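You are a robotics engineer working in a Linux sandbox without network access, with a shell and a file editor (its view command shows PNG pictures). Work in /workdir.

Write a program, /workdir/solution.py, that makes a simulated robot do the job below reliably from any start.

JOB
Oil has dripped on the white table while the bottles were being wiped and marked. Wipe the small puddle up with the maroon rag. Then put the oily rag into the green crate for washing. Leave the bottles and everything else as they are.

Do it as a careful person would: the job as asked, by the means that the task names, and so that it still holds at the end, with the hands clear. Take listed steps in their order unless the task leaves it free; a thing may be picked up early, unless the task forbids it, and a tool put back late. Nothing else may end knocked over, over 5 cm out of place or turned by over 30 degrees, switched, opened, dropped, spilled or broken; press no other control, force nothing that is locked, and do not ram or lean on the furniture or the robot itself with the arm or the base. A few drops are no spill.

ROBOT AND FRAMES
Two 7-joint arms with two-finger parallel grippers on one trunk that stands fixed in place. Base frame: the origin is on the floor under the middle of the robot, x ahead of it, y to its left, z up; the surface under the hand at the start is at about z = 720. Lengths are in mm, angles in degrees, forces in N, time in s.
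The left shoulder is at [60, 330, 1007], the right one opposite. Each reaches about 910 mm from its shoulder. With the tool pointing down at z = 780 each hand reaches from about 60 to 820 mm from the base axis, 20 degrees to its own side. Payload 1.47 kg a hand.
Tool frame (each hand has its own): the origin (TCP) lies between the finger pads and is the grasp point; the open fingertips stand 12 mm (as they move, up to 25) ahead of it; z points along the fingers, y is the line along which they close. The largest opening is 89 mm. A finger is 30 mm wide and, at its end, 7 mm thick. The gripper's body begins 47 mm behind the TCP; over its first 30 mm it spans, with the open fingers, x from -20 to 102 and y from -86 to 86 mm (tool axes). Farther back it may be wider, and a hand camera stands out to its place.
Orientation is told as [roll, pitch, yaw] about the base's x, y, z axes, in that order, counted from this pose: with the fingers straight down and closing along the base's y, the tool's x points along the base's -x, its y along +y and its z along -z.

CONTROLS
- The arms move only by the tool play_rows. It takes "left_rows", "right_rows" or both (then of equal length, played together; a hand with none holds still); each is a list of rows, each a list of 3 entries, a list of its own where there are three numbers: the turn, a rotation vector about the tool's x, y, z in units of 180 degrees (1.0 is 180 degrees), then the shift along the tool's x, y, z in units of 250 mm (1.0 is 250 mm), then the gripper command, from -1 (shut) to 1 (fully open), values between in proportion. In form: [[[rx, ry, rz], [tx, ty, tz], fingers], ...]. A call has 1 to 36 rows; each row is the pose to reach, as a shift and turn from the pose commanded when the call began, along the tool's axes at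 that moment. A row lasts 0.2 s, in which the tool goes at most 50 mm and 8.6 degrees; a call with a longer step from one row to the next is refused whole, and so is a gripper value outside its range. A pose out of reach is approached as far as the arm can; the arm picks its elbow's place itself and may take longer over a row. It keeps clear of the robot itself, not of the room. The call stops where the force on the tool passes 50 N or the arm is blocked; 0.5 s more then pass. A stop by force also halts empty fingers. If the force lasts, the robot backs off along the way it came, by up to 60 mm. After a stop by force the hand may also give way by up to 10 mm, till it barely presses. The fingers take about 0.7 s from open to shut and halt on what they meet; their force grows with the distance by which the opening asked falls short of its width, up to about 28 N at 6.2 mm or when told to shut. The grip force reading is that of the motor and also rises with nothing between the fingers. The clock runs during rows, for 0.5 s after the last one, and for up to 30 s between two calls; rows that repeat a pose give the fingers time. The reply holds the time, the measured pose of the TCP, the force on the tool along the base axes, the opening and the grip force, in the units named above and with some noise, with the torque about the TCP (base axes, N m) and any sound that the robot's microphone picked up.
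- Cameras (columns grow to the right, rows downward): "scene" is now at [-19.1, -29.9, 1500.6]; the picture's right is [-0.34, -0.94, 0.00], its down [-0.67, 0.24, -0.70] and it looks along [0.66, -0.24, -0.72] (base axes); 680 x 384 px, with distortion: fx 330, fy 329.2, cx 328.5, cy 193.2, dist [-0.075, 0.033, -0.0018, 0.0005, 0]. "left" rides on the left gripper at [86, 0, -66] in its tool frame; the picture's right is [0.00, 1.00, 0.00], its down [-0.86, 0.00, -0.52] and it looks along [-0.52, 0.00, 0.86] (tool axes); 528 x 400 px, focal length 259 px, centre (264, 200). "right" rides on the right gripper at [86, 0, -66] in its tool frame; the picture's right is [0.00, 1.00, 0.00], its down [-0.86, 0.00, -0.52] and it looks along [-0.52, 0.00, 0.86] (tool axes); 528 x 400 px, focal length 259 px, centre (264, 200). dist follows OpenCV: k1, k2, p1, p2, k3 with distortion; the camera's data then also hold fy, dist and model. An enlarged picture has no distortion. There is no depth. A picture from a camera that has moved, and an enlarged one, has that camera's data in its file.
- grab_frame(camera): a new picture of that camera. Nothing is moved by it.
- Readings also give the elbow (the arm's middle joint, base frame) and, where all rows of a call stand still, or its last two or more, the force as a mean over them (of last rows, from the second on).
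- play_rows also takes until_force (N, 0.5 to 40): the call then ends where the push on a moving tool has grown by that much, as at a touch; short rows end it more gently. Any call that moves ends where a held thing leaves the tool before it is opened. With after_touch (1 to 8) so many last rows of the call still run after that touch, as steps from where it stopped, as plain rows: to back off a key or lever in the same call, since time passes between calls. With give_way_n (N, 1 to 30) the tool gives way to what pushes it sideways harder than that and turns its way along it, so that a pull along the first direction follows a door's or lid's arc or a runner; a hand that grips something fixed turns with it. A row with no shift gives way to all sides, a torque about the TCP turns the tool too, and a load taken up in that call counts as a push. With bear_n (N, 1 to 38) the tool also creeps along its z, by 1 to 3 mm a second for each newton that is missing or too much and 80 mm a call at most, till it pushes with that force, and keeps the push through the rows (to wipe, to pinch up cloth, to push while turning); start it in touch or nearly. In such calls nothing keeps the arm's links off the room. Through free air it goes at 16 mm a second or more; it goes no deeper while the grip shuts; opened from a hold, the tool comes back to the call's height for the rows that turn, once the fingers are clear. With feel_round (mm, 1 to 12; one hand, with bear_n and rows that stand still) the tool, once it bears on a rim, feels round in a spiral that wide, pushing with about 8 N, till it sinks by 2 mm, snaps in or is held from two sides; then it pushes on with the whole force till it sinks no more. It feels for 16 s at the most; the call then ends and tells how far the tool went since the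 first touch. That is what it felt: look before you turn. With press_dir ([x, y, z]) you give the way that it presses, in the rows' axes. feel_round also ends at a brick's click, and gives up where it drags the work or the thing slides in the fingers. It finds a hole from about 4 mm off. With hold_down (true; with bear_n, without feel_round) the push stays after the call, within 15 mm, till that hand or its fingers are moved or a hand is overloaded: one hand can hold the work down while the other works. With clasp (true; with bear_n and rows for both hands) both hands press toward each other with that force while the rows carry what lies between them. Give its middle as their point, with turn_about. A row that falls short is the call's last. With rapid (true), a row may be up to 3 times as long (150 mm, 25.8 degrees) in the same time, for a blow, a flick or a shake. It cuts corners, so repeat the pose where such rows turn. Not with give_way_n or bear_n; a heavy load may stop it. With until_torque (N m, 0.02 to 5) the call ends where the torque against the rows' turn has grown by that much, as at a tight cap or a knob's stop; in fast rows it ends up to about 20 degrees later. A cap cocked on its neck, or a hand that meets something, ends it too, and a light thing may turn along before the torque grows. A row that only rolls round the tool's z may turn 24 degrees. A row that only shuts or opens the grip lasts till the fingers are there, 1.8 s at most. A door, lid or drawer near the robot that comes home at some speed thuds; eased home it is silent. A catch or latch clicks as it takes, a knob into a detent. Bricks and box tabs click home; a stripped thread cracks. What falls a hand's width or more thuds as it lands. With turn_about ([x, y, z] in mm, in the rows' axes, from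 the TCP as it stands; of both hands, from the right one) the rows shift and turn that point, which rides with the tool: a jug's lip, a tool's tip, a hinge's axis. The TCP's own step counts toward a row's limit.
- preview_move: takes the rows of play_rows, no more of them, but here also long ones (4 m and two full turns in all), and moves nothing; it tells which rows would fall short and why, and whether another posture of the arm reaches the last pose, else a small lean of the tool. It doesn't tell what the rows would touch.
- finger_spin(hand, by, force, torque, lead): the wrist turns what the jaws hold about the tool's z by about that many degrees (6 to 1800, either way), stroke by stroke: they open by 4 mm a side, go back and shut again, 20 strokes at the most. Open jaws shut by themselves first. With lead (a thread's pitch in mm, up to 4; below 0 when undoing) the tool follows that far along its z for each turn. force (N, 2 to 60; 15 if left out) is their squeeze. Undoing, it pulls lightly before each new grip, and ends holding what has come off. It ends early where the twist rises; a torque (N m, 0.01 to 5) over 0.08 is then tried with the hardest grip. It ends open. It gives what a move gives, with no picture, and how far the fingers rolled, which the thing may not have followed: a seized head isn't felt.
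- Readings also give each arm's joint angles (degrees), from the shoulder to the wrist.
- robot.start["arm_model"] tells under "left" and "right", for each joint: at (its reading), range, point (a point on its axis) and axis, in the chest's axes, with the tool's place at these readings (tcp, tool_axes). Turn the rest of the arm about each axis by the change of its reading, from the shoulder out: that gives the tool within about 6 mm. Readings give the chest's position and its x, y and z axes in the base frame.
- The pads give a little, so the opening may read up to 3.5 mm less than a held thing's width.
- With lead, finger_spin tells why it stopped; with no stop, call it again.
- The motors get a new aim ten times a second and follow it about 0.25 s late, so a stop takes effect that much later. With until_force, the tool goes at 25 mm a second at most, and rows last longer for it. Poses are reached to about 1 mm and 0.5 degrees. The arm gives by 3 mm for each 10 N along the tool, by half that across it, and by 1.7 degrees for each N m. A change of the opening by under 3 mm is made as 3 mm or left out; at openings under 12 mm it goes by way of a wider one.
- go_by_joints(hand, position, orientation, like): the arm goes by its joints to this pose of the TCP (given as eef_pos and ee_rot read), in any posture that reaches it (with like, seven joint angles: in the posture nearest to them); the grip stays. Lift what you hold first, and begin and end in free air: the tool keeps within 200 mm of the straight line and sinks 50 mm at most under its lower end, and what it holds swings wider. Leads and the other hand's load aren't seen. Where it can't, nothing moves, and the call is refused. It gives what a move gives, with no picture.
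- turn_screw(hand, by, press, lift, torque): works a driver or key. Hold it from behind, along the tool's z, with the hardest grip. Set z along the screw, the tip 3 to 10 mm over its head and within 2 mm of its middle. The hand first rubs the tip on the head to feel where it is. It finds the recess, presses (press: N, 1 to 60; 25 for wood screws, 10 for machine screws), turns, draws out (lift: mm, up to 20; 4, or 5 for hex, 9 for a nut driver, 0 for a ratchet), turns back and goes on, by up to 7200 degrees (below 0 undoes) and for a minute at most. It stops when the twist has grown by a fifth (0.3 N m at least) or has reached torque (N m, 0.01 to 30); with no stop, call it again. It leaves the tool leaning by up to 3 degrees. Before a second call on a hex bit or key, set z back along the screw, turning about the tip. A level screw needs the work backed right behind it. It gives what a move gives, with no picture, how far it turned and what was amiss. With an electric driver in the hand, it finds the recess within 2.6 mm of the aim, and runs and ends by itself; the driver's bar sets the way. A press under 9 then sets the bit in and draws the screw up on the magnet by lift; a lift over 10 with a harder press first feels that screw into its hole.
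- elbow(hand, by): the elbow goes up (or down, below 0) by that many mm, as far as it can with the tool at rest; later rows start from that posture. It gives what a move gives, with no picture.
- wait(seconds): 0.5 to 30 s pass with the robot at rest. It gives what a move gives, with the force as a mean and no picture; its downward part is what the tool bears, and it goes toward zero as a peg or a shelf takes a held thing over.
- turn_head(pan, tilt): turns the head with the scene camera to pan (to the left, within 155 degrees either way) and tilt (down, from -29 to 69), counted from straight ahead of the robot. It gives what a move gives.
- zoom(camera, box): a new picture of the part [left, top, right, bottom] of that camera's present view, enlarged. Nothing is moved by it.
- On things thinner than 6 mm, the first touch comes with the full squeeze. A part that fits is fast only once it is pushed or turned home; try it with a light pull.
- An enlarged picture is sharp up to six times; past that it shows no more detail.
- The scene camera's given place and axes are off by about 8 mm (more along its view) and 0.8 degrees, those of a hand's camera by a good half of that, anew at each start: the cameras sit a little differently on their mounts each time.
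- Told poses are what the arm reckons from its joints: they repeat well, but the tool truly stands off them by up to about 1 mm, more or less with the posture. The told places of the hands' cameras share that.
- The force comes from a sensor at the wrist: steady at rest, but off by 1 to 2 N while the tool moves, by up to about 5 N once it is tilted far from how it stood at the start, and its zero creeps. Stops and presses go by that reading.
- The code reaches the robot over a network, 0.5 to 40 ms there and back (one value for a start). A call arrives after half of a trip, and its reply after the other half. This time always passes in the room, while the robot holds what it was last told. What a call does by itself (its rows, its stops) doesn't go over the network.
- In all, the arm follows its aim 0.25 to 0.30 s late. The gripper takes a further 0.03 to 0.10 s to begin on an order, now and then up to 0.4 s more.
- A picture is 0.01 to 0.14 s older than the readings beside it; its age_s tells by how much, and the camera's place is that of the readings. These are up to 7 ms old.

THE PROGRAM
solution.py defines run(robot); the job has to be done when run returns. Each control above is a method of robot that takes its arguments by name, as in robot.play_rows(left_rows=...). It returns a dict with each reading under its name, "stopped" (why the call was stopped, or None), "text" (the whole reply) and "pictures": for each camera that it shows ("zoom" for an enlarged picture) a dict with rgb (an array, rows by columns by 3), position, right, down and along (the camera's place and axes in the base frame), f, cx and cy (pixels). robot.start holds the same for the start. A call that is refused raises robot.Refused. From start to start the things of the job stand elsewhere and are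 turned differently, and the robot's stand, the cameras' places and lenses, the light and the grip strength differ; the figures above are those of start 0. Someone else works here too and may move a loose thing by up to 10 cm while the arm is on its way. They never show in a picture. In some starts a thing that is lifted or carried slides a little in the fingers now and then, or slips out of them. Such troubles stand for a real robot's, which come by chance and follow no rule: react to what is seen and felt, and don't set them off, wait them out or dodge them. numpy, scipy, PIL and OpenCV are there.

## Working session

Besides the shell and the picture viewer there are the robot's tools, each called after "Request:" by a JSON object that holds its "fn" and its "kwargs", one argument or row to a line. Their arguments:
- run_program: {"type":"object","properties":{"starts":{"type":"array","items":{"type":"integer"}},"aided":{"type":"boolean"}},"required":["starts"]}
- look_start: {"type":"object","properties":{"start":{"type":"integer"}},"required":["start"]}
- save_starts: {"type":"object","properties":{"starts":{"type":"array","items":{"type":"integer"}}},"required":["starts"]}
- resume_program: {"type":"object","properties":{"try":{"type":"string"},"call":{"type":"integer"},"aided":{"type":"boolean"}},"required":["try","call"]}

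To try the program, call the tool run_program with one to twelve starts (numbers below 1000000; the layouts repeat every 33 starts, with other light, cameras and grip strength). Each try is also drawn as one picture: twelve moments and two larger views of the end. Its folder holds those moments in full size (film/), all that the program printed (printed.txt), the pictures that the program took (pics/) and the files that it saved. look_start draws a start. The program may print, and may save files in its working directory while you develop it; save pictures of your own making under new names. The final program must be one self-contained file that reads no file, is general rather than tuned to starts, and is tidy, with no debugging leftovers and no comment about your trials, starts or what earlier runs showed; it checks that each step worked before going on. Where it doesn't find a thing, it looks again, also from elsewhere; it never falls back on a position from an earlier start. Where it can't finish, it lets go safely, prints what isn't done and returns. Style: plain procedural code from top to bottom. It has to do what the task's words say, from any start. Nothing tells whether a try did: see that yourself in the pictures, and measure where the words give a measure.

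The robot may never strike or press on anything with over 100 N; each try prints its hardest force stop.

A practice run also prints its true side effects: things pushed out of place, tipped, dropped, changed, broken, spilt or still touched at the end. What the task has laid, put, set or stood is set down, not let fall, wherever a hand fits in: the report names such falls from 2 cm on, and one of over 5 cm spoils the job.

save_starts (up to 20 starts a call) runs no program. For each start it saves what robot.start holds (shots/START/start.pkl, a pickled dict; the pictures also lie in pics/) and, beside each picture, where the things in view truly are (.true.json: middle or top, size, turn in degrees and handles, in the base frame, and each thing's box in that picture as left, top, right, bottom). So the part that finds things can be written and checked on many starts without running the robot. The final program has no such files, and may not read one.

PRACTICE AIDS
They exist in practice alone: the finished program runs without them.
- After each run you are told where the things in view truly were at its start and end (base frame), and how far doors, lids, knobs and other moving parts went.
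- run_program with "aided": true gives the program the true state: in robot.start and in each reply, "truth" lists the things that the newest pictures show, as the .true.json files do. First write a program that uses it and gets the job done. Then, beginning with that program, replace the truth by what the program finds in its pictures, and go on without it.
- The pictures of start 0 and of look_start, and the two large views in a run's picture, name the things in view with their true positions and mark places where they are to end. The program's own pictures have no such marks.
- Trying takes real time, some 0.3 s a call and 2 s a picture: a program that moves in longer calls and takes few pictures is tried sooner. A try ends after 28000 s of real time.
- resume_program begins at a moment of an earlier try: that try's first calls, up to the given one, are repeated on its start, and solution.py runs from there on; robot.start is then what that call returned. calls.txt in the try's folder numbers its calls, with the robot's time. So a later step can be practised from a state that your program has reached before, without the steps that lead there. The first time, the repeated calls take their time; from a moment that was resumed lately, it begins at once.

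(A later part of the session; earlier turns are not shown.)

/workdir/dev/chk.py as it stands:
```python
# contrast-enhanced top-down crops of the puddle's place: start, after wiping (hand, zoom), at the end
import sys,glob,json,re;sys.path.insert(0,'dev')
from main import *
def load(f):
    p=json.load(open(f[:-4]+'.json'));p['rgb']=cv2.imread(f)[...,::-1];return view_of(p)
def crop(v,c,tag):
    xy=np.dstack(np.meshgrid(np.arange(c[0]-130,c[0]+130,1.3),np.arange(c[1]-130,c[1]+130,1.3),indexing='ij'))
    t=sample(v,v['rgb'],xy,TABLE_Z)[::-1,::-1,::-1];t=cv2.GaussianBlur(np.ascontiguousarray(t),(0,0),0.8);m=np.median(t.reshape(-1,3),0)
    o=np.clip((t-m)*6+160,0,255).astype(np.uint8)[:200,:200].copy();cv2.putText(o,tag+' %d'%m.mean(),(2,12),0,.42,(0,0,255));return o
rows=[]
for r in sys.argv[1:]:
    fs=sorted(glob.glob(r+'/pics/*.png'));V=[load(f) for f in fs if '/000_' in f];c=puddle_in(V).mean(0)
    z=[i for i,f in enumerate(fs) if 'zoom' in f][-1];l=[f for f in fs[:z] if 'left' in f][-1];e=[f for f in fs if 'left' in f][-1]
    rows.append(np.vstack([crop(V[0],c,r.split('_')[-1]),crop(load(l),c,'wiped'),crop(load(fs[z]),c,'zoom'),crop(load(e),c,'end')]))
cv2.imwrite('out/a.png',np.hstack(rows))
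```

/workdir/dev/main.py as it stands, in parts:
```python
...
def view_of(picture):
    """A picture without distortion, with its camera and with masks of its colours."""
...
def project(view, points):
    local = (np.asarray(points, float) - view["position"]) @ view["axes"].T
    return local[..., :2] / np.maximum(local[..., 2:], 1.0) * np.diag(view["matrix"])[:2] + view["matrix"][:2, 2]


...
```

View /workdir/out/a.png

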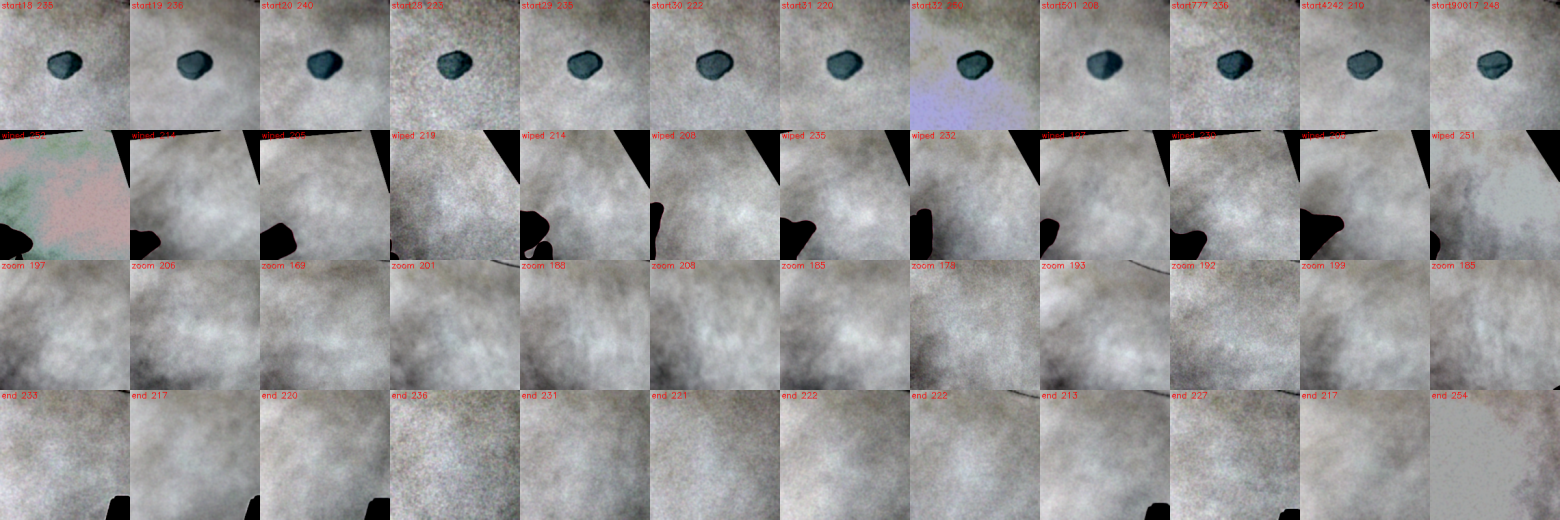

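View /workdir/runs/011_start28/film.png

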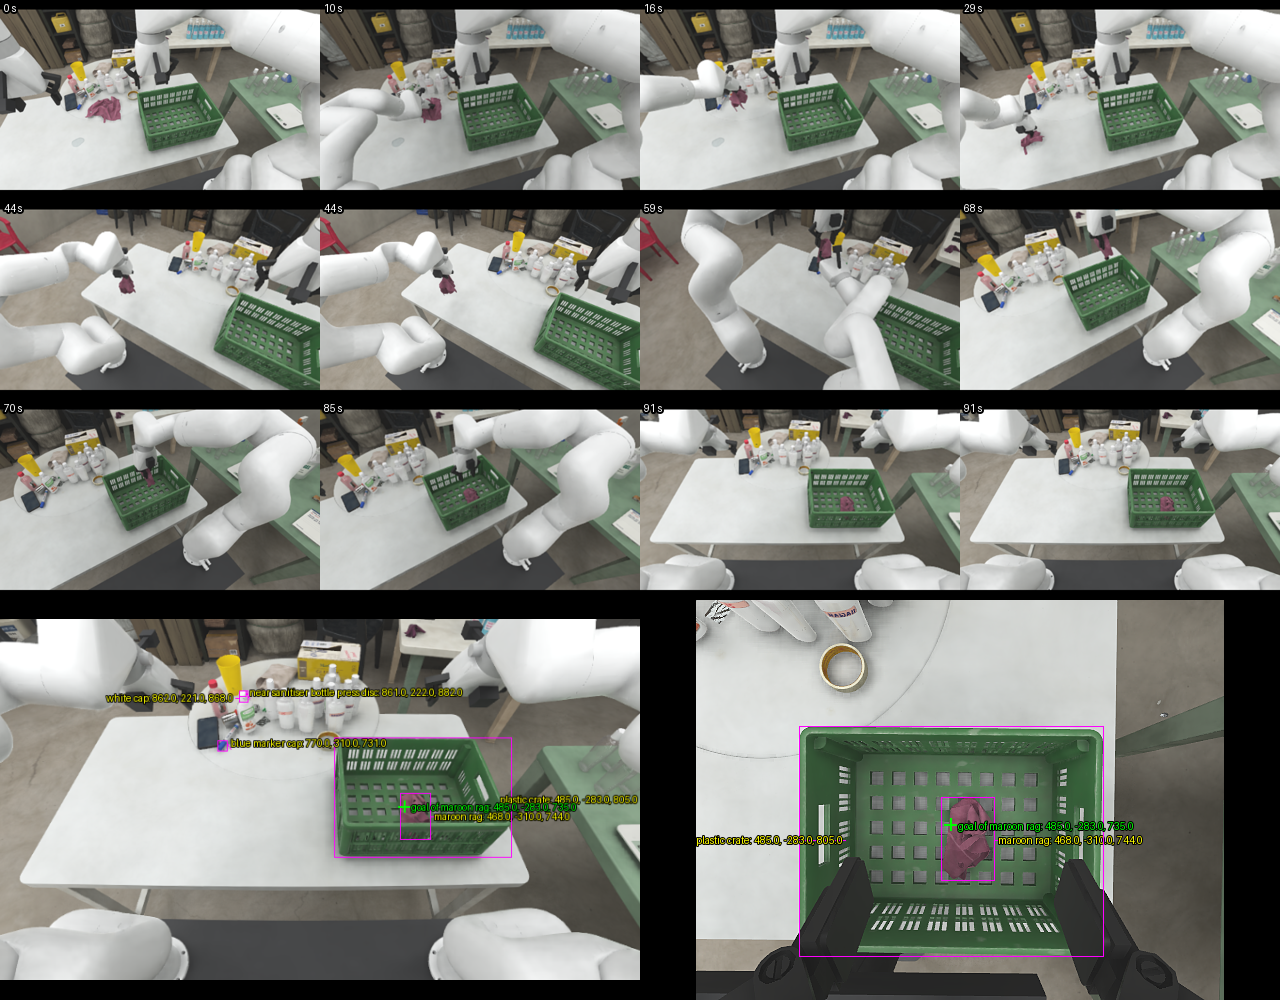

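```bash
cd /workdir && python - <<'E'
import sys,glob,json;sys.path.insert(0,'dev')
from main import *
def load(f):
    p=json.load(open(f[:-4]+'.json'));p['rgb']=cv2.imread(f)[...,::-1];return view_of(p)
out=[]
for r in ('runs/011_start28','runs/011_start90017'):
    fs=sorted(glob.glob(r+'/pics/*left.png'));row=[]
    for f in (fs[0],fs[1],fs[-1]):
        v=load(f);im=cv2.imread(f)
        P=project(v,[[861,222,882],[770,310,731]]);c=P.mean(0)
        M=np.array([[3,0,260-3*c[0]],[0,3,200-3*c[1]]]);im=cv2.warpAffine(im,M,(520,400),flags=cv2.INTER_CUBIC)
        for p in P: cv2.circle(im,tuple(int(x) for x in M@np.r_[p,1]),14,(0,0,255),1)
        cv2.putText(im,f[5:],(4,16),0,.5,(0,0,255));row.append(im)
    out.append(np.hstack(row))
cv2.imwrite('out/b.png',np.vstack(out))
E
```

```text
(no output)
```

View /workdir/out/b.png

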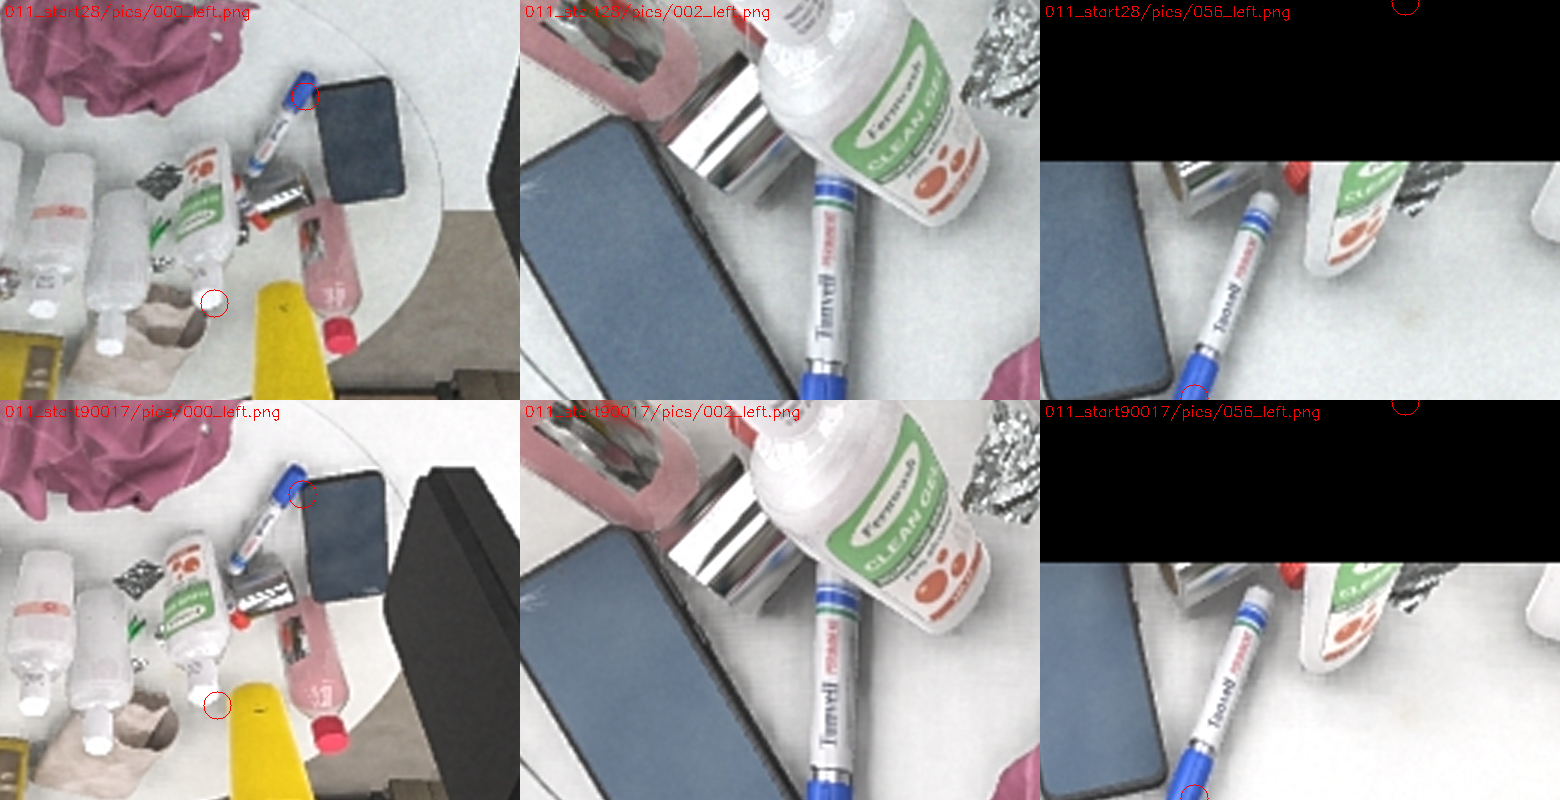

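Request:
{"fn": "save_starts", "kwargs": {
  "starts": [20001,20002,20003,20004,20005,20006,20007,20008,20009,20010,20011,20012,20013,20014,20015,20016,20017,20018,20019,20020]
}}

```text
shots/20001: start.pkl, pics/000_scene.true.json, pics/000_right.true.json, pics/000_left.true.json
shots/20002: start.pkl, pics/000_scene.true.json, pics/000_right.true.json, pics/000_left.true.json
shots/20003: start.pkl, pics/000_scene.true.json, pics/000_right.true.json, pics/000_left.true.json
shots/20004: start.pkl, pics/000_scene.true.json, pics/000_right.true.json, pics/000_left.true.json
shots/20005: start.pkl, pics/000_scene.true.json, pics/000_right.true.json, pics/000_left.true.json
shots/20006: start.pkl, pics/000_scene.true.json, pics/000_right.true.json, pics/000_left.true.json
shots/20007: start.pkl, pics/000_scene.true.json, pics/000_right.true.json, pics/000_left.true.json
shots/20008: start.pkl, pics/000_scene.true.json, pics/000_right.true.json, pics/000_left.true.json
shots/20009: start.pkl, pics/000_scene.true.json, pics/000_right.true.json, pics/000_left.true.json
shots/20010: start.pkl, pics/000_scene.true.json, pics/000_right.true.json, pics/000_left.true.json
shots/20011: start.pkl, pics/000_scene.true.json, pics/000_right.true.json, pics/000_left.true.json
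shots/20012: start.pkl, pics/000_scene.true.json, pics/000_right.true.json, pics/000_left.true.json
shots/20013: start.pkl, pics/000_scene.true.json, pics/000_right.true.json, pics/000_left.true.json
shots/20014: start.pkl, pics/000_scene.true.json, pics/000_right.true.json, pics/000_left.true.json
shots/20015: start.pkl, pics/000_scene.true.json, pics/000_right.true.json, pics/000_left.true.json
shots/20016: start.pkl, pics/000_scene.true.json, pics/000_right.true.json, pics/000_left.true.json
shots/20017: start.pkl, pics/000_scene.true.json, pics/000_right.true.json, pics/000_left.true.json
shots/20018: start.pkl, pics/000_scene.true.json, pics/000_right.true.json, pics/000_left.true.json
shots/20019: start.pkl, pics/000_scene.true.json, pics/000_right.true.json, pics/000_left.true.json
shots/20020: start.pkl, pics/000_scene.true.json, pics/000_right.true.json, pics/000_left.true.json
```

Request:
{"fn": "save_starts", "kwargs": {
  "starts": [20021,20022,20023,20024,20025,20026,20027,20028,20029,20030,20031,20032,20033,20034,20035,20036,20037,20038,20039,20040]
}}

```text
shots/20021: start.pkl, pics/000_scene.true.json, pics/000_right.true.json, pics/000_left.true.json
shots/20022: start.pkl, pics/000_scene.true.json, pics/000_right.true.json, pics/000_left.true.json
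shots/20023: start.pkl, pics/000_scene.true.json, pics/000_right.true.json, pics/000_left.true.json
shots/20024: start.pkl, pics/000_scene.true.json, pics/000_right.true.json, pics/000_left.true.json
shots/20025: start.pkl, pics/000_scene.true.json, pics/000_right.true.json, pics/000_left.true.json
shots/20026: start.pkl, pics/000_scene.true.json, pics/000_right.true.json, pics/000_left.true.json
shots/20027: start.pkl, pics/000_scene.true.json, pics/000_right.true.json, pics/000_left.true.json
shots/20028: start.pkl, pics/000_scene.true.json, pics/000_right.true.json, pics/000_left.true.json
shots/20029: start.pkl, pics/000_scene.true.json, pics/000_right.true.json, pics/000_left.true.json
shots/20030: start.pkl, pics/000_scene.true.json, pics/000_right.true.json, pics/000_left.true.json
shots/20031: start.pkl, pics/000_scene.true.json, pics/000_right.true.json, pics/000_left.true.json
shots/20032: start.pkl, pics/000_scene.true.json, pics/000_right.true.json, pics/000_left.true.json
shots/20033: start.pkl, pics/000_scene.true.json, pics/000_right.true.json, pics/000_left.true.json
shots/20034: start.pkl, pics/000_scene.true.json, pics/000_right.true.json, pics/000_left.true.json
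shots/20035: start.pkl, pics/000_scene.true.json, pics/000_right.true.json, pics/000_left.true.json
shots/20036: start.pkl, pics/000_scene.true.json, pics/000_right.true.json, pics/000_left.true.json
shots/20037: start.pkl, pics/000_scene.true.json, pics/000_right.true.json, pics/000_left.true.json
shots/20038: start.pkl, pics/000_scene.true.json, pics/000_right.true.json, pics/000_left.true.json
shots/20039: start.pkl, pics/000_scene.true.json, pics/000_right.true.json, pics/000_left.true.json
shots/20040: start.pkl, pics/000_scene.true.json, pics/000_right.true.json, pics/000_left.true.json
```

```bash
cd /workdir && cat dev/t2.py
```

```text
import sys,pickle,json,time,os;sys.path.insert(0,'dev')
from main import *
np.set_printoptions(precision=0,suppress=True)
E=[];PE=[];T=[]
for s in sorted(map(int,os.listdir('shots'))):
    d=pickle.load(open(f'shots/{s}/start.pkl','rb'));th={}
    for c in ('scene','left','right'):
        for t in json.load(open(f'shots/{s}/pics/000_{c}.true.json'))['things']: th[t['name']]=t
    t=time.process_time()
    V=[view_of(p) for c,p in d['pictures'].items()]
    rc=np.array(th['maroon rag']['centre'][:2]);cc=np.r_[th['plastic crate']['centre'][:2],th['plastic crate']['yaw']]
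    oil=puddle_in(V);cr=crate_in(V);rag=rag_in(V,cr);pl=plan_grasp(['left'],rag,cr);T.append(time.process_time()-t)
    e=cr-cc;e[2]=(e[2]+90)%180-90;E.append(e);PE.append(oil.mean(0)-rc)
    per=[[tuple((p.mean(0)-rc).astype(int).tolist()) for p in oil_in(v,(250,-500),(850,700),2.0,500)[0]] for v in V]
    odd=[len(p)!=1 for p in per]
    if any(odd) or pl[3]!=30 or np.linalg.norm(pl[1]-rag['centre'])>1 or rag['place']!='table': print(s,per,rag['place'],pl[1]-rc,int(pl[2]),pl[3])
print(np.abs(E).max(0),np.min(PE,0),np.max(PE,0),max(T))
```

```bash
cd /workdir && python dev/t2.py
```

```text
14 [[(-220, 188)], [], [(-221, 169)]] table [-18.   6.] -24 30
144 [[(-193, 172)], [], [(-217, 159)]] table [-12.  -9.] -20 30
20004 [[(-210, 202)], [(-221, 163)], []] table [-4. -2.] -23 30
20025 [[(-229, 182)], [(-216, 170)], []] table [-16. -22.] -16 30
[10. 15.  3.] [-230.  158.] [-208.  181.] 0.6614659129999989
```

```bash
cd /workdir && cp dev/main.py solution.py && python -c "import solution" && wc -l solution.py && grep -nE "open\(|_log|inject|truth|imwrite|dev only" solution.py; grep -n "#" solution.py; python -m pyflakes solution.py 2>/dev/null
```

```text
604 solution.py
17:RAG_AREA = (2500.0, 90000.0)                    # least and most that the rag may cover, in mm2
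20:ARM_SPAN = 636.0                                # shoulder to wrist, a little short of stretched
21:WRIST = np.array([-76.0, 0.0, -247.0])          # in the tool frame
25:MEETING = np.array([520.0, 220.0, 1150.0])      # where the hands meet, high over the table
32:# ---------------------------------------------------------------- moving
133:# ---------------------------------------------------------------- seeing
350:# ---------------------------------------------------------------- the steps
375:    # Leaning forward keeps the hand's camera back from what stands behind the rag.
```

Request:
{"fn": "run_program", "kwargs": {
  "starts": [33000,33036,33072,33107,33142,33178,33213,33248,33285,33321,33357,33392]
}}

```text
start 33000: the program ran to its end; ended at 90 s after 46 calls; force stops 0; side effects: none; picture: runs/014_start33000/film.png
truly, at the start (base frame, mm): maroon rag middle [767.0, 129.0, 731.0], its own corners [[727.0, 268.0, 721.0], [651.0, 43.0, 727.0], [826.0, 32.0, 724.0], [861.0, 180.0, 725.0]], 63% lying open; plastic crate middle [611.0, -376.0, 805.0], turned 80.0 degrees
truly, at the end (base frame, mm): maroon rag middle [605.0, -358.0, 747.0], its own corners [[543.0, -351.0, 741.0], [573.0, -377.0, 759.0], [570.0, -408.0, 733.0], [553.0, -358.0, 733.0]], 19% lying open; plastic crate middle [611.0, -376.0, 805.0], turned 80.0 degrees
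truly, parts that move: near sanitiser bottle press disc turns from 0 (shut) to 22 (open) degrees: 14 at the start, 14 to 14 on the way, 14 at the end; first oil bottle press disc turns from 0 (shut) to 22 (open) degrees: 0 at the start, 0 to 0 on the way, 0 at the end; second oil bottle press disc turns from 0 (shut) to 22 (open) degrees: 0 at the start, 0 to 0 on the way, 0 at the end; fourth oil bottle press disc turns from 0 (shut) to 22 (open) degrees: 0 at the start, 0 to 0 on the way, 0 at the end; third oil bottle press disc turns from 0 (shut) to 22 (open) degrees: 0 at the start, 0 to 0 on the way, 0 at the end
The oil is wiped up and the rag lies in the crate.

start 33036: the program ran to its end; ended at 92 s after 47 calls; force stops 0; side effects: none; picture: runs/014_start33036/film.png
truly, at the start (base frame, mm): maroon rag middle [717.0, 129.0, 731.0], its own corners [[677.0, 268.0, 721.0], [601.0, 43.0, 727.0], [776.0, 32.0, 724.0], [811.0, 180.0, 725.0]], 63% lying open; plastic crate middle [518.0, -276.0, 805.0], turned -105.0 degrees
truly, at the end (base frame, mm): maroon rag middle [506.0, -270.0, 749.0], its own corners [[444.0, -264.0, 745.0], [469.0, -269.0, 764.0], [476.0, -315.0, 735.0], [451.0, -275.0, 733.0]], 17% lying open; plastic crate middle [518.0, -276.0, 805.0], turned -105.0 degrees; white cap middle [862.0, 221.0, 868.0], turned -52.0 degrees; blue marker cap middle [770.0, 310.0, 731.0], turned -109.0 degrees
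truly, parts that move: near sanitiser bottle press disc turns from 0 (shut) to 22 (open) degrees: 14 at the start, 14 to 14 on the way, 14 at the end; first oil bottle press disc turns from 0 (shut) to 22 (open) degrees: 0 at the start, 0 to 0 on the way, 0 at the end; second oil bottle press disc turns from 0 (shut) to 22 (open) degrees: 0 at the start, 0 to 0 on the way, 0 at the end; fourth oil bottle press disc turns from 0 (shut) to 22 (open) degrees: 0 at the start, 0 to 0 on the way, 0 at the end; third oil bottle press disc turns from 0 (shut) to 22 (open) degrees: 0 at the start, 0 to 0 on the way, 0 at the end
The oil is wiped up and the rag lies in the crate.

start 33072: the program ran to its end; ended at 92 s after 47 calls; force stops 0; side effects: none; picture: runs/014_start33072/film.png
truly, at the start (base frame, mm): maroon rag middle [767.0, 29.0, 731.0], its own corners [[727.0, 168.0, 721.0], [651.0, -57.0, 727.0], [826.0, -68.0, 724.0], [861.0, 80.0, 725.0]], 63% lying open; plastic crate middle [578.0, -370.0, 805.0], turned 83.0 degrees
truly, at the end (base frame, mm): maroon rag middle [580.0, -391.0, 746.0], its own corners [[540.0, -357.0, 752.0], [552.0, -374.0, 742.0], [516.0, -366.0, 733.0], [515.0, -398.0, 736.0]], 18% lying open; plastic crate middle [578.0, -370.0, 805.0], turned 83.0 degrees
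truly, parts that move: near sanitiser bottle press disc turns from 0 (shut) to 22 (open) degrees: 14 at the start, 14 to 14 on the way, 14 at the end; first oil bottle press disc turns from 0 (shut) to 22 (open) degrees: 0 at the start, 0 to 0 on the way, 0 at the end; second oil bottle press disc turns from 0 (shut) to 22 (open) degrees: 0 at the start, 0 to 0 on the way, 0 at the end; fourth oil bottle press disc turns from 0 (shut) to 22 (open) degrees: 0 at the start, 0 to 0 on the way, 0 at the end; third oil bottle press disc turns from 0 (shut) to 22 (open) degrees: 0 at the start, 0 to 0 on the way, 0 at the end
The oil is wiped up and the rag lies in the crate.

start 33107: the program ran to its end; ended at 93 s after 49 calls; force stops 0; side effects: none; picture: runs/014_start33107/film.png
truly, at the start (base frame, mm): maroon rag middle [717.0, 130.0, 731.0], its own corners [[677.0, 268.0, 721.0], [601.0, 43.0, 727.0], [776.0, 32.0, 724.0], [811.0, 180.0, 725.0]], 63% lying open; plastic crate middle [459.0, -184.0, 805.0], turned -8.0 degrees
truly, at the end (base frame, mm): maroon rag middle [457.0, -166.0, 749.0], its own corners [[421.0, -151.0, 741.0], [426.0, -141.0, 746.0], [387.0, -173.0, 733.0], [384.0, -155.0, 733.0]], 20% lying open; plastic crate middle [459.0, -184.0, 805.0], turned -8.0 degrees; white cap middle [862.0, 222.0, 868.0], turned -52.0 degrees; blue marker cap middle [770.0, 310.0, 731.0], turned -109.0 degrees
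truly, parts that move: near sanitiser bottle press disc turns from 0 (shut) to 22 (open) degrees: 14 at the start, 14 to 14 on the way, 14 at the end; first oil bottle press disc turns from 0 (shut) to 22 (open) degrees: 0 at the start, 0 to 0 on the way, 0 at the end; second oil bottle press disc turns from 0 (shut) to 22 (open) degrees: 0 at the start, 0 to 0 on the way, 0 at the end; fourth oil bottle press disc turns from 0 (shut) to 22 (open) degrees: 0 at the start, 0 to 0 on the way, 0 at the end; third oil bottle press disc turns from 0 (shut) to 22 (open) degrees: 0 at the start, 0 to 0 on the way, 0 at the end
The oil is wiped up and the rag lies in the crate.

start 33142: the program ran to its end; ended at 96 s after 47 calls; force stops 0; side effects: none; picture: runs/014_start33142/film.png
truly, at the start (base frame, mm): maroon rag middle [767.0, 29.0, 731.0], its own corners [[727.0, 168.0, 721.0], [651.0, -57.0, 727.0], [826.0, -68.0, 724.0], [861.0, 80.0, 725.0]], 63% lying open; plastic crate middle [539.0, -277.0, 805.0], turned -172.0 degrees
truly, at the end (base frame, mm): maroon rag middle [549.0, -264.0, 747.0], its own corners [[491.0, -287.0, 733.0], [525.0, -305.0, 752.0], [531.0, -286.0, 733.0], [511.0, -312.0, 733.0]], 19% lying open; plastic crate middle [539.0, -277.0, 805.0], turned -172.0 degrees
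truly, parts that move: near sanitiser bottle press disc turns from 0 (shut) to 22 (open) degrees: 14 at the start, 14 to 14 on the way, 14 at the end; first oil bottle press disc turns from 0 (shut) to 22 (open) degrees: 0 at the start, 0 to 0 on the way, 0 at the end; second oil bottle press disc turns from 0 (shut) to 22 (open) degrees: 0 at the start, 0 to 0 on the way, 0 at the end; fourth oil bottle press disc turns from 0 (shut) to 22 (open) degrees: 0 at the start, 0 to 0 on the way, 0 at the end; third oil bottle press disc turns from 0 (shut) to 22 (open) degrees: 0 at the start, 0 to 0 on the way, 0 at the end
The oil is wiped up and the rag lies in the crate.

start 33178: the program ran to its end; ended at 91 s after 47 calls; force stops 0; side effects: none; picture: runs/014_start33178/film.png
truly, at the start (base frame, mm): maroon rag middle [767.0, 129.0, 731.0], its own corners [[727.0, 268.0, 721.0], [651.0, 43.0, 727.0], [826.0, 32.0, 724.0], [861.0, 180.0, 725.0]], 63% lying open; plastic crate middle [582.0, -344.0, 805.0], turned 164.0 degrees
truly, at the end (base frame, mm): maroon rag middle [568.0, -352.0, 747.0], its own corners [[508.0, -334.0, 746.0], [531.0, -351.0, 746.0], [519.0, -320.0, 733.0], [517.0, -345.0, 733.0]], 20% lying open; plastic crate middle [582.0, -344.0, 805.0], turned 164.0 degrees
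truly, parts that move: near sanitiser bottle press disc turns from 0 (shut) to 22 (open) degrees: 14 at the start, 14 to 14 on the way, 14 at the end; first oil bottle press disc turns from 0 (shut) to 22 (open) degrees: 0 at the start, 0 to 0 on the way, 0 at the end; second oil bottle press disc turns from 0 (shut) to 22 (open) degrees: 0 at the start, 0 to 0 on the way, 0 at the end; fourth oil bottle press disc turns from 0 (shut) to 22 (open) degrees: 0 at the start, 0 to 0 on the way, 0 at the end; third oil bottle press disc turns from 0 (shut) to 22 (open) degrees: 0 at the start, 0 to 0 on the way, 0 at the end
The oil is wiped up and the rag lies in the crate.

start 33213: the program ran to its end; ended at 89 s after 47 calls; force stops 0; side effects: none; picture: runs/014_start33213/film.png
truly, at the start (base frame, mm): maroon rag middle [817.0, 79.0, 731.0], its own corners [[777.0, 218.0, 721.0], [701.0, -7.0, 727.0], [876.0, -18.0, 724.0], [911.0, 130.0, 725.0]], 63% lying open; plastic crate middle [525.0, -314.0, 805.0], turned 166.0 degrees
truly, at the end (base frame, mm): maroon rag middle [522.0, -330.0, 750.0], its own corners [[469.0, -286.0, 746.0], [497.0, -311.0, 762.0], [459.0, -343.0, 735.0], [466.0, -342.0, 735.0]], 20% lying open; plastic crate middle [525.0, -314.0, 805.0], turned 166.0 degrees
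truly, parts that move: near sanitiser bottle press disc turns from 0 (shut) to 22 (open) degrees: 14 at the start, 14 to 14 on the way, 14 at the end; first oil bottle press disc turns from 0 (shut) to 22 (open) degrees: 0 at the start, 0 to 0 on the way, 0 at the end; second oil bottle press disc turns from 0 (shut) to 22 (open) degrees: 0 at the start, 0 to 0 on the way, 0 at the end; fourth oil bottle press disc turns from 0 (shut) to 22 (open) degrees: 0 at the start, 0 to 0 on the way, 0 at the end; third oil bottle press disc turns from 0 (shut) to 22 (open) degrees: 0 at the start, 0 to 0 on the way, 0 at the end
The oil is wiped up and the rag lies in the crate.

start 33248: the program ran to its end; ended at 92 s after 47 calls; force stops 0; side effects: none; picture: runs/014_start33248/film.png
truly, at the start (base frame, mm): maroon rag middle [817.0, 129.0, 731.0], its own corners [[777.0, 268.0, 721.0], [701.0, 43.0, 727.0], [876.0, 32.0, 724.0], [911.0, 180.0, 725.0]], 63% lying open; plastic crate middle [602.0, -412.0, 805.0], turned -83.0 degrees
truly, at the end (base frame, mm): maroon rag middle [581.0, -399.0, 750.0], its own corners [[526.0, -379.0, 733.0], [550.0, -405.0, 745.0], [535.0, -440.0, 740.0], [517.0, -419.0, 736.0]], 19% lying open; plastic crate middle [602.0, -412.0, 805.0], turned -83.0 degrees
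truly, parts that move: near sanitiser bottle press disc turns from 0 (shut) to 22 (open) degrees: 14 at the start, 14 to 14 on the way, 14 at the end; first oil bottle press disc turns from 0 (shut) to 22 (open) degrees: 0 at the start, 0 to 0 on the way, 0 at the end; second oil bottle press disc turns from 0 (shut) to 22 (open) degrees: 0 at the start, 0 to 0 on the way, 0 at the end; fourth oil bottle press disc turns from 0 (shut) to 22 (open) degrees: 0 at the start, 0 to 0 on the way, 0 at the end; third oil bottle press disc turns from 0 (shut) to 22 (open) degrees: 0 at the start, 0 to 0 on the way, 0 at the end
The oil is wiped up and the rag lies in the crate.

start 33285: the program ran to its end; ended at 91 s after 47 calls; force stops 0; side effects: none; picture: runs/014_start33285/film.png
truly, at the start (base frame, mm): maroon rag middle [767.0, 29.0, 731.0], its own corners [[727.0, 168.0, 721.0], [651.0, -57.0, 727.0], [826.0, -68.0, 724.0], [861.0, 80.0, 725.0]], 63% lying open; plastic crate middle [479.0, -331.0, 805.0], turned 73.0 degrees
truly, at the end (base frame, mm): maroon rag middle [480.0, -313.0, 746.0], its own corners [[463.0, -260.0, 733.0], [465.0, -257.0, 738.0], [393.0, -334.0, 736.0], [405.0, -313.0, 733.0]], 24% lying open; plastic crate middle [479.0, -331.0, 805.0], turned 73.0 degrees
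truly, parts that move: near sanitiser bottle press disc turns from 0 (shut) to 22 (open) degrees: 14 at the start, 14 to 14 on the way, 14 at the end; first oil bottle press disc turns from 0 (shut) to 22 (open) degrees: 0 at the start, 0 to 0 on the way, 0 at the end; second oil bottle press disc turns from 0 (shut) to 22 (open) degrees: 0 at the start, 0 to 0 on the way, 0 at the end; fourth oil bottle press disc turns from 0 (shut) to 22 (open) degrees: 0 at the start, 0 to 0 on the way, 0 at the end; third oil bottle press disc turns from 0 (shut) to 22 (open) degrees: 0 at the start, 0 to 0 on the way, 0 at the end
The oil is wiped up and the rag lies in the crate.

start 33321: the program ran to its end; ended at 92 s after 46 calls; force stops 0; side effects: none; picture: runs/014_start33321/film.png
truly, at the start (base frame, mm): maroon rag middle [817.0, 79.0, 731.0], its own corners [[777.0, 218.0, 721.0], [701.0, -7.0, 727.0], [876.0, -18.0, 724.0], [911.0, 130.0, 725.0]], 63% lying open; plastic crate middle [510.0, -237.0, 805.0], turned -7.0 degrees
truly, at the end (base frame, mm): maroon rag middle [491.0, -261.0, 747.0], its own corners [[494.0, -213.0, 737.0], [450.0, -314.0, 735.0], [407.0, -232.0, 734.0], [414.0, -254.0, 733.0]], 22% lying open; plastic crate middle [510.0, -237.0, 805.0], turned -7.0 degrees
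truly, parts that move: first oil bottle press disc turns from 0 (shut) to 22 (open) degrees: 0 at the start, 0 to 0 on the way, 0 at the end; second oil bottle press disc turns from 0 (shut) to 22 (open) degrees: 0 at the start, 0 to 0 on the way, 0 at the end; fourth oil bottle press disc turns from 0 (shut) to 22 (open) degrees: 0 at the start, 0 to 0 on the way, 0 at the end; third oil bottle press disc turns from 0 (shut) to 22 (open) degrees: 0 at the start, 0 to 0 on the way, 0 at the end; near sanitiser bottle press disc turns from 0 (shut) to 22 (open) degrees: 14 at the start, 14 to 14 on the way, 14 at the end
The oil is wiped up and the rag lies in the crate.

start 33357: the program ran to its end; ended at 91 s after 47 calls; force stops 0; side effects: none; picture: runs/014_start33357/film.png
truly, at the start (base frame, mm): maroon rag middle [817.0, 129.0, 731.0], its own corners [[777.0, 268.0, 721.0], [701.0, 43.0, 727.0], [876.0, 32.0, 724.0], [911.0, 180.0, 725.0]], 63% lying open; plastic crate middle [583.0, -393.0, 805.0], turned 42.0 degrees
truly, at the end (base frame, mm): maroon rag middle [582.0, -377.0, 750.0], its own corners [[552.0, -324.0, 740.0], [543.0, -372.0, 769.0], [522.0, -397.0, 738.0], [573.0, -344.0, 733.0]], 18% lying open; plastic crate middle [583.0, -393.0, 805.0], turned 42.0 degrees
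truly, parts that move: near sanitiser bottle press disc turns from 0 (shut) to 22 (open) degrees: 14 at the start, 14 to 14 on the way, 14 at the end; first oil bottle press disc turns from 0 (shut) to 22 (open) degrees: 0 at the start, 0 to 0 on the way, 0 at the end; second oil bottle press disc turns from 0 (shut) to 22 (open) degrees: 0 at the start, 0 to 0 on the way, 0 at the end; fourth oil bottle press disc turns from 0 (shut) to 22 (open) degrees: 0 at the start, 0 to 0 on the way, 0 at the end; third oil bottle press disc turns from 0 (shut) to 22 (open) degrees: 0 at the start, 0 to 0 on the way, 0 at the end
The oil is wiped up and the rag lies in the crate.

start 33392: the program ran to its end; ended at 93 s after 47 calls; force stops 0; side effects: none; picture: runs/014_start33392/film.png
truly, at the start (base frame, mm): maroon rag middle [767.0, 129.0, 731.0], its own corners [[727.0, 268.0, 721.0], [651.0, 43.0, 727.0], [826.0, 32.0, 724.0], [861.0, 180.0, 725.0]], 63% lying open; plastic crate middle [530.0, -251.0, 805.0], turned 167.0 degrees
truly, at the end (base frame, mm): maroon rag middle [515.0, -264.0, 749.0], its own corners [[487.0, -220.0, 747.0], [480.0, -263.0, 763.0], [467.0, -239.0, 734.0], [466.0, -225.0, 733.0]], 20% lying open; plastic crate middle [530.0, -251.0, 805.0], turned 167.0 degrees
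truly, parts that move: near sanitiser bottle press disc turns from 0 (shut) to 22 (open) degrees: 14 at the start, 14 to 14 on the way, 14 at the end; first oil bottle press disc turns from 0 (shut) to 22 (open) degrees: 0 at the start, 0 to 0 on the way, 0 at the end; second oil bottle press disc turns from 0 (shut) to 22 (open) degrees: 0 at the start, 0 to 0 on the way, 0 at the end; fourth oil bottle press disc turns from 0 (shut) to 22 (open) degrees: 0 at the start, 0 to 0 on the way, 0 at the end; third oil bottle press disc turns from 0 (shut) to 22 (open) degrees: 0 at the start, 0 to 0 on the way, 0 at the end
The oil is wiped up and the rag lies in the crate.
```

```bash
cd /workdir && python dev/chk.py runs/014_start* && python - <<'E'
import cv2,glob,numpy as np
a=cv2.imread('out/a.png');cv2.imwrite('out/a.png',cv2.resize(a,None,fx=.7,fy=.7,interpolation=cv2.INTER_AREA))
ims=[]
for r in sorted(glob.glob('runs/014_start*')):
    f=sorted(glob.glob(r+'/pics/*scene.png'))[-1];im=cv2.imread(f)[40:330,110:600].copy();cv2.putText(im,r[9:],(4,280),0,.6,(0,0,255),2);ims.append(im)
cv2.imwrite('out/b.png',np.vstack([np.hstack(ims[i:i+3]) for i in range(0,12,3)]))
E
cmp solution.py runs/014_start33000/solution.py && echo same
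```

```text
same
```

View /workdir/out/a.png

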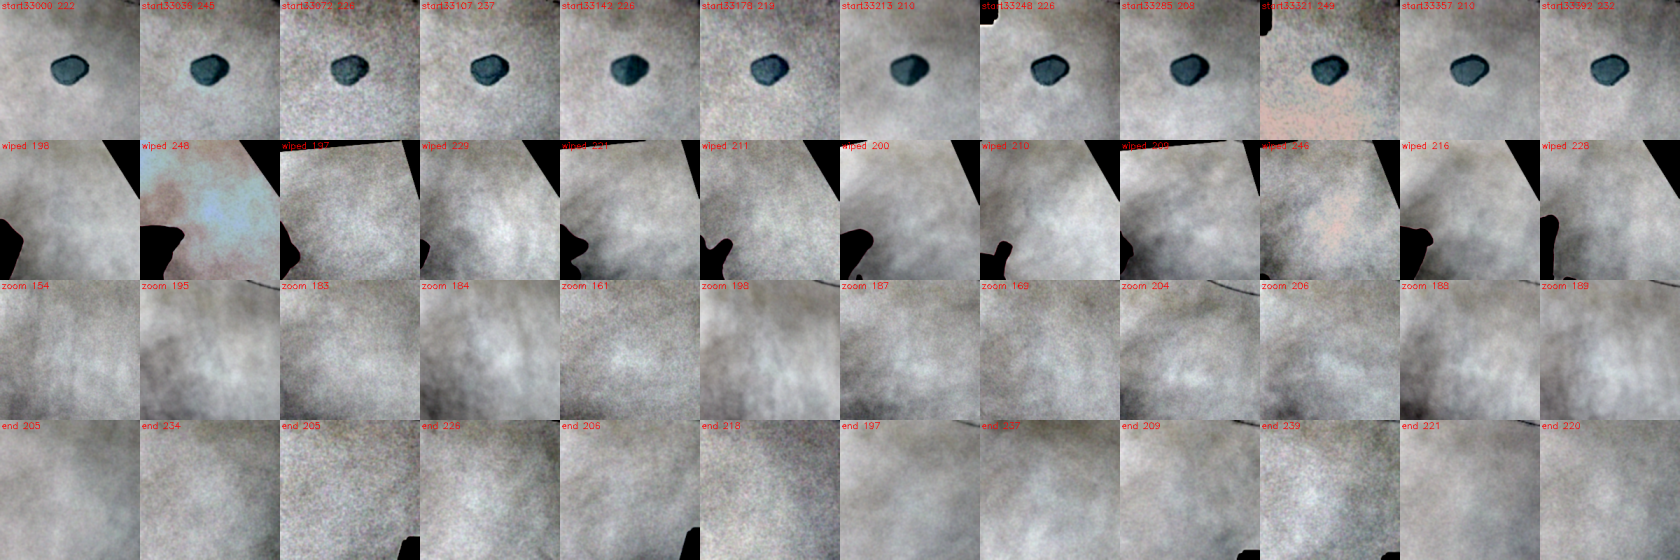

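View /workdir/out/b.png

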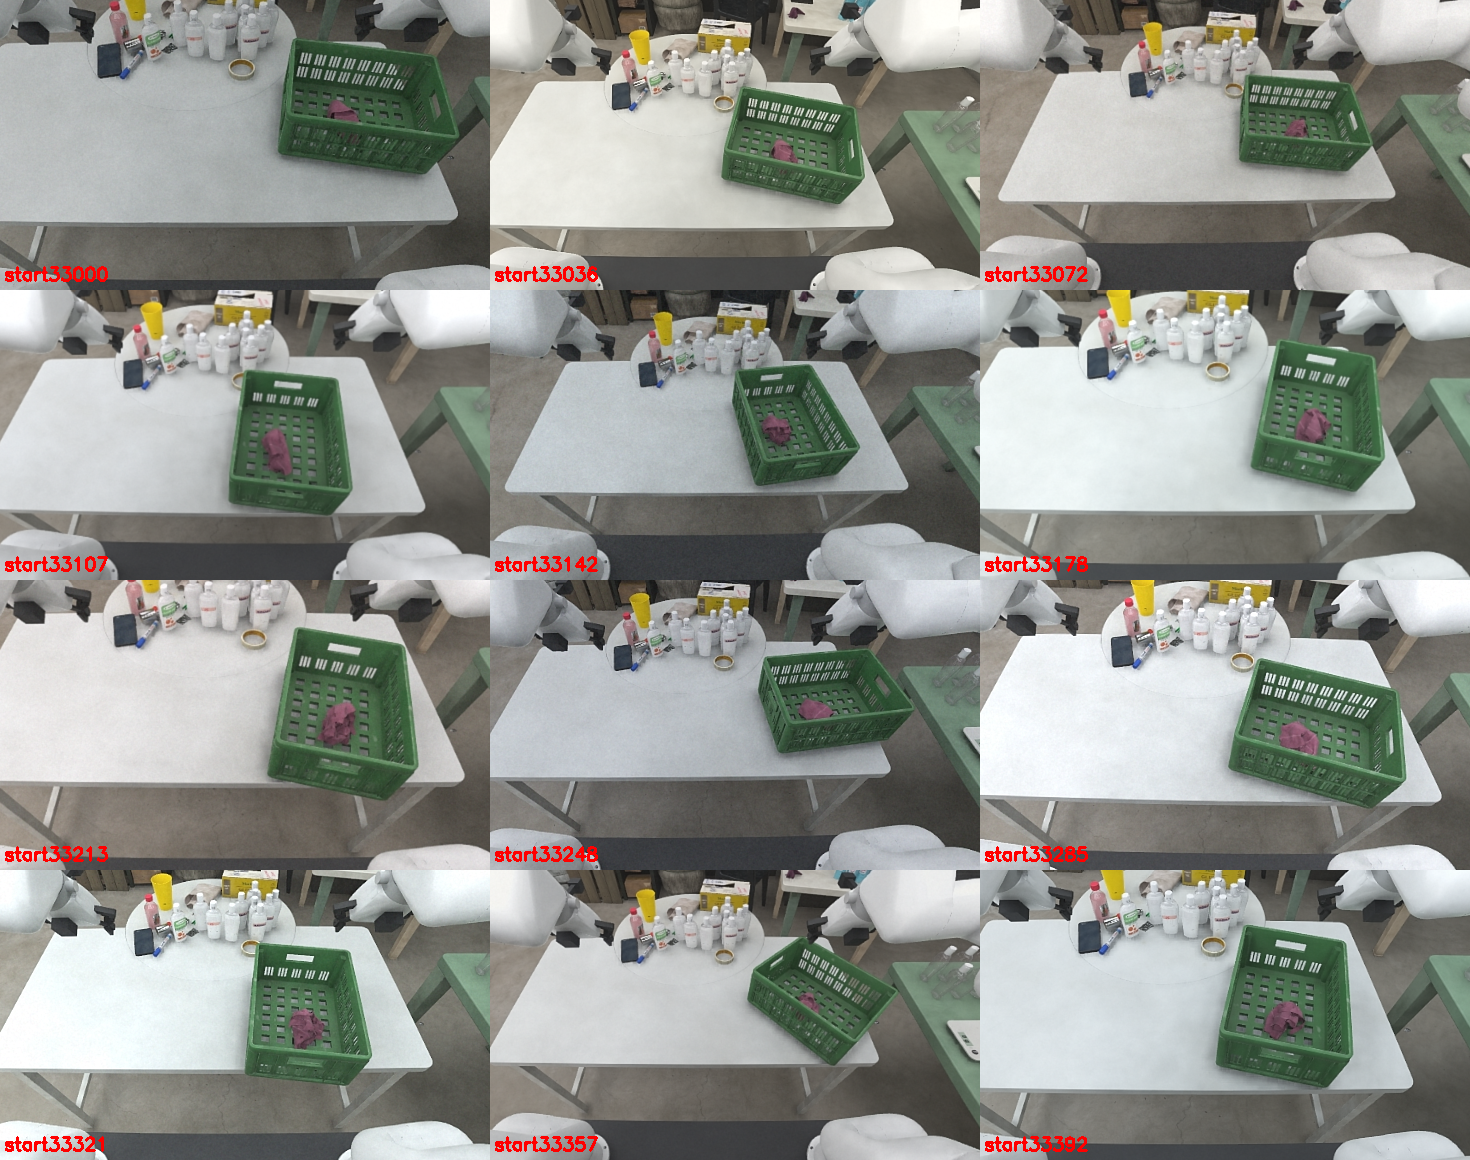

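```bash
cd /workdir && paste <(cut -c1-70 runs/014_start33107/calls.txt) <(cut -c1-70 runs/014_start33072/calls.txt) | column -t -s$'\t' | head -70
```

```text
bash: column: command not found
```

```bash
cd /workdir && pr -m -t -w 150 <(cut -c1-70 runs/014_start33107/calls.txt) <(cut -c1-70 runs/014_start33072/calls.txt) | head -70
```

```text
1 4.1 s go_by_joints							   1 4.2 s go_by_joints
2 4.1 s grab_frame							   2 4.2 s grab_frame
3 4.1 s grab_frame							   3 4.2 s grab_frame
4 4.2 s grab_frame							   4 4.3 s grab_frame
5 6.9 s play_rows							   5 7.1 s play_rows
6 6.9 s grab_frame							   6 7.2 s grab_frame
7 10.0 s play_rows							   7 10.2 s play_rows
8 15.5 s play_rows							   8 15.7 s play_rows
9 18.1 s play_rows							   9 18.1 s play_rows
10 21.4 s play_rows							   10 21.4 s play_rows
11 23.9 s play_rows							   11 23.9 s play_rows
12 31.5 s play_rows							   12 31.7 s play_rows
13 39.2 s play_rows							   13 32.8 s play_rows
14 41.0 s play_rows							   14 40.6 s play_rows
15 42.4 s turn_head							   15 42.3 s play_rows
16 46.2 s play_rows							   16 43.6 s turn_head
17 46.2 s grab_frame							   17 47.3 s play_rows
18 46.2 s grab_frame							   18 47.4 s grab_frame
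19 46.3 s zoom								   19 47.4 s grab_frame
20 49.5 s go_by_joints							   20 47.5 s zoom
21 54.4 s go_by_joints							   21 49.8 s go_by_joints
22 56.3 s play_rows							   22 55.9 s go_by_joints
23 59.3 s play_rows							   23 57.8 s play_rows
24 61.2 s play_rows							   24 59.7 s play_rows
25 63.2 s play_rows							   25 60.9 s play_rows
26 64.8 s turn_head							   26 62.8 s play_rows
27 68.6 s go_by_joints							   27 64.4 s turn_head
28 68.6 s grab_frame							   28 68.3 s go_by_joints
29 68.6 s grab_frame							   29 68.3 s grab_frame
30 70.9 s play_rows							   30 68.3 s grab_frame
31 70.9 s grab_frame							   31 70.4 s play_rows
32 70.9 s grab_frame							   32 70.4 s grab_frame
33 72.2 s play_rows							   33 70.4 s grab_frame
34 72.2 s grab_frame							   34 79.8 s play_rows
35 72.2 s grab_frame							   35 80.5 s play_rows
36 81.7 s play_rows							   36 81.6 s play_rows
37 82.4 s play_rows							   37 83.6 s play_rows
38 83.6 s play_rows							   38 83.6 s grab_frame
39 85.7 s play_rows							   39 85.6 s go_by_joints
40 85.7 s grab_frame							   40 86.8 s play_rows
41 87.6 s go_by_joints							   41 87.7 s play_rows
42 88.8 s play_rows							   42 89.2 s go_by_joints
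43 89.7 s play_rows							   43 90.3 s play_rows
44 90.9 s go_by_joints							   44 91.7 s turn_head
45 92.0 s play_rows							   45 91.7 s grab_frame
46 93.3 s turn_head							   46 91.8 s grab_frame
47 93.3 s grab_frame							   47 91.8 s grab_frame
48 93.3 s grab_frame							   
49 93.4 s grab_frame							   
```

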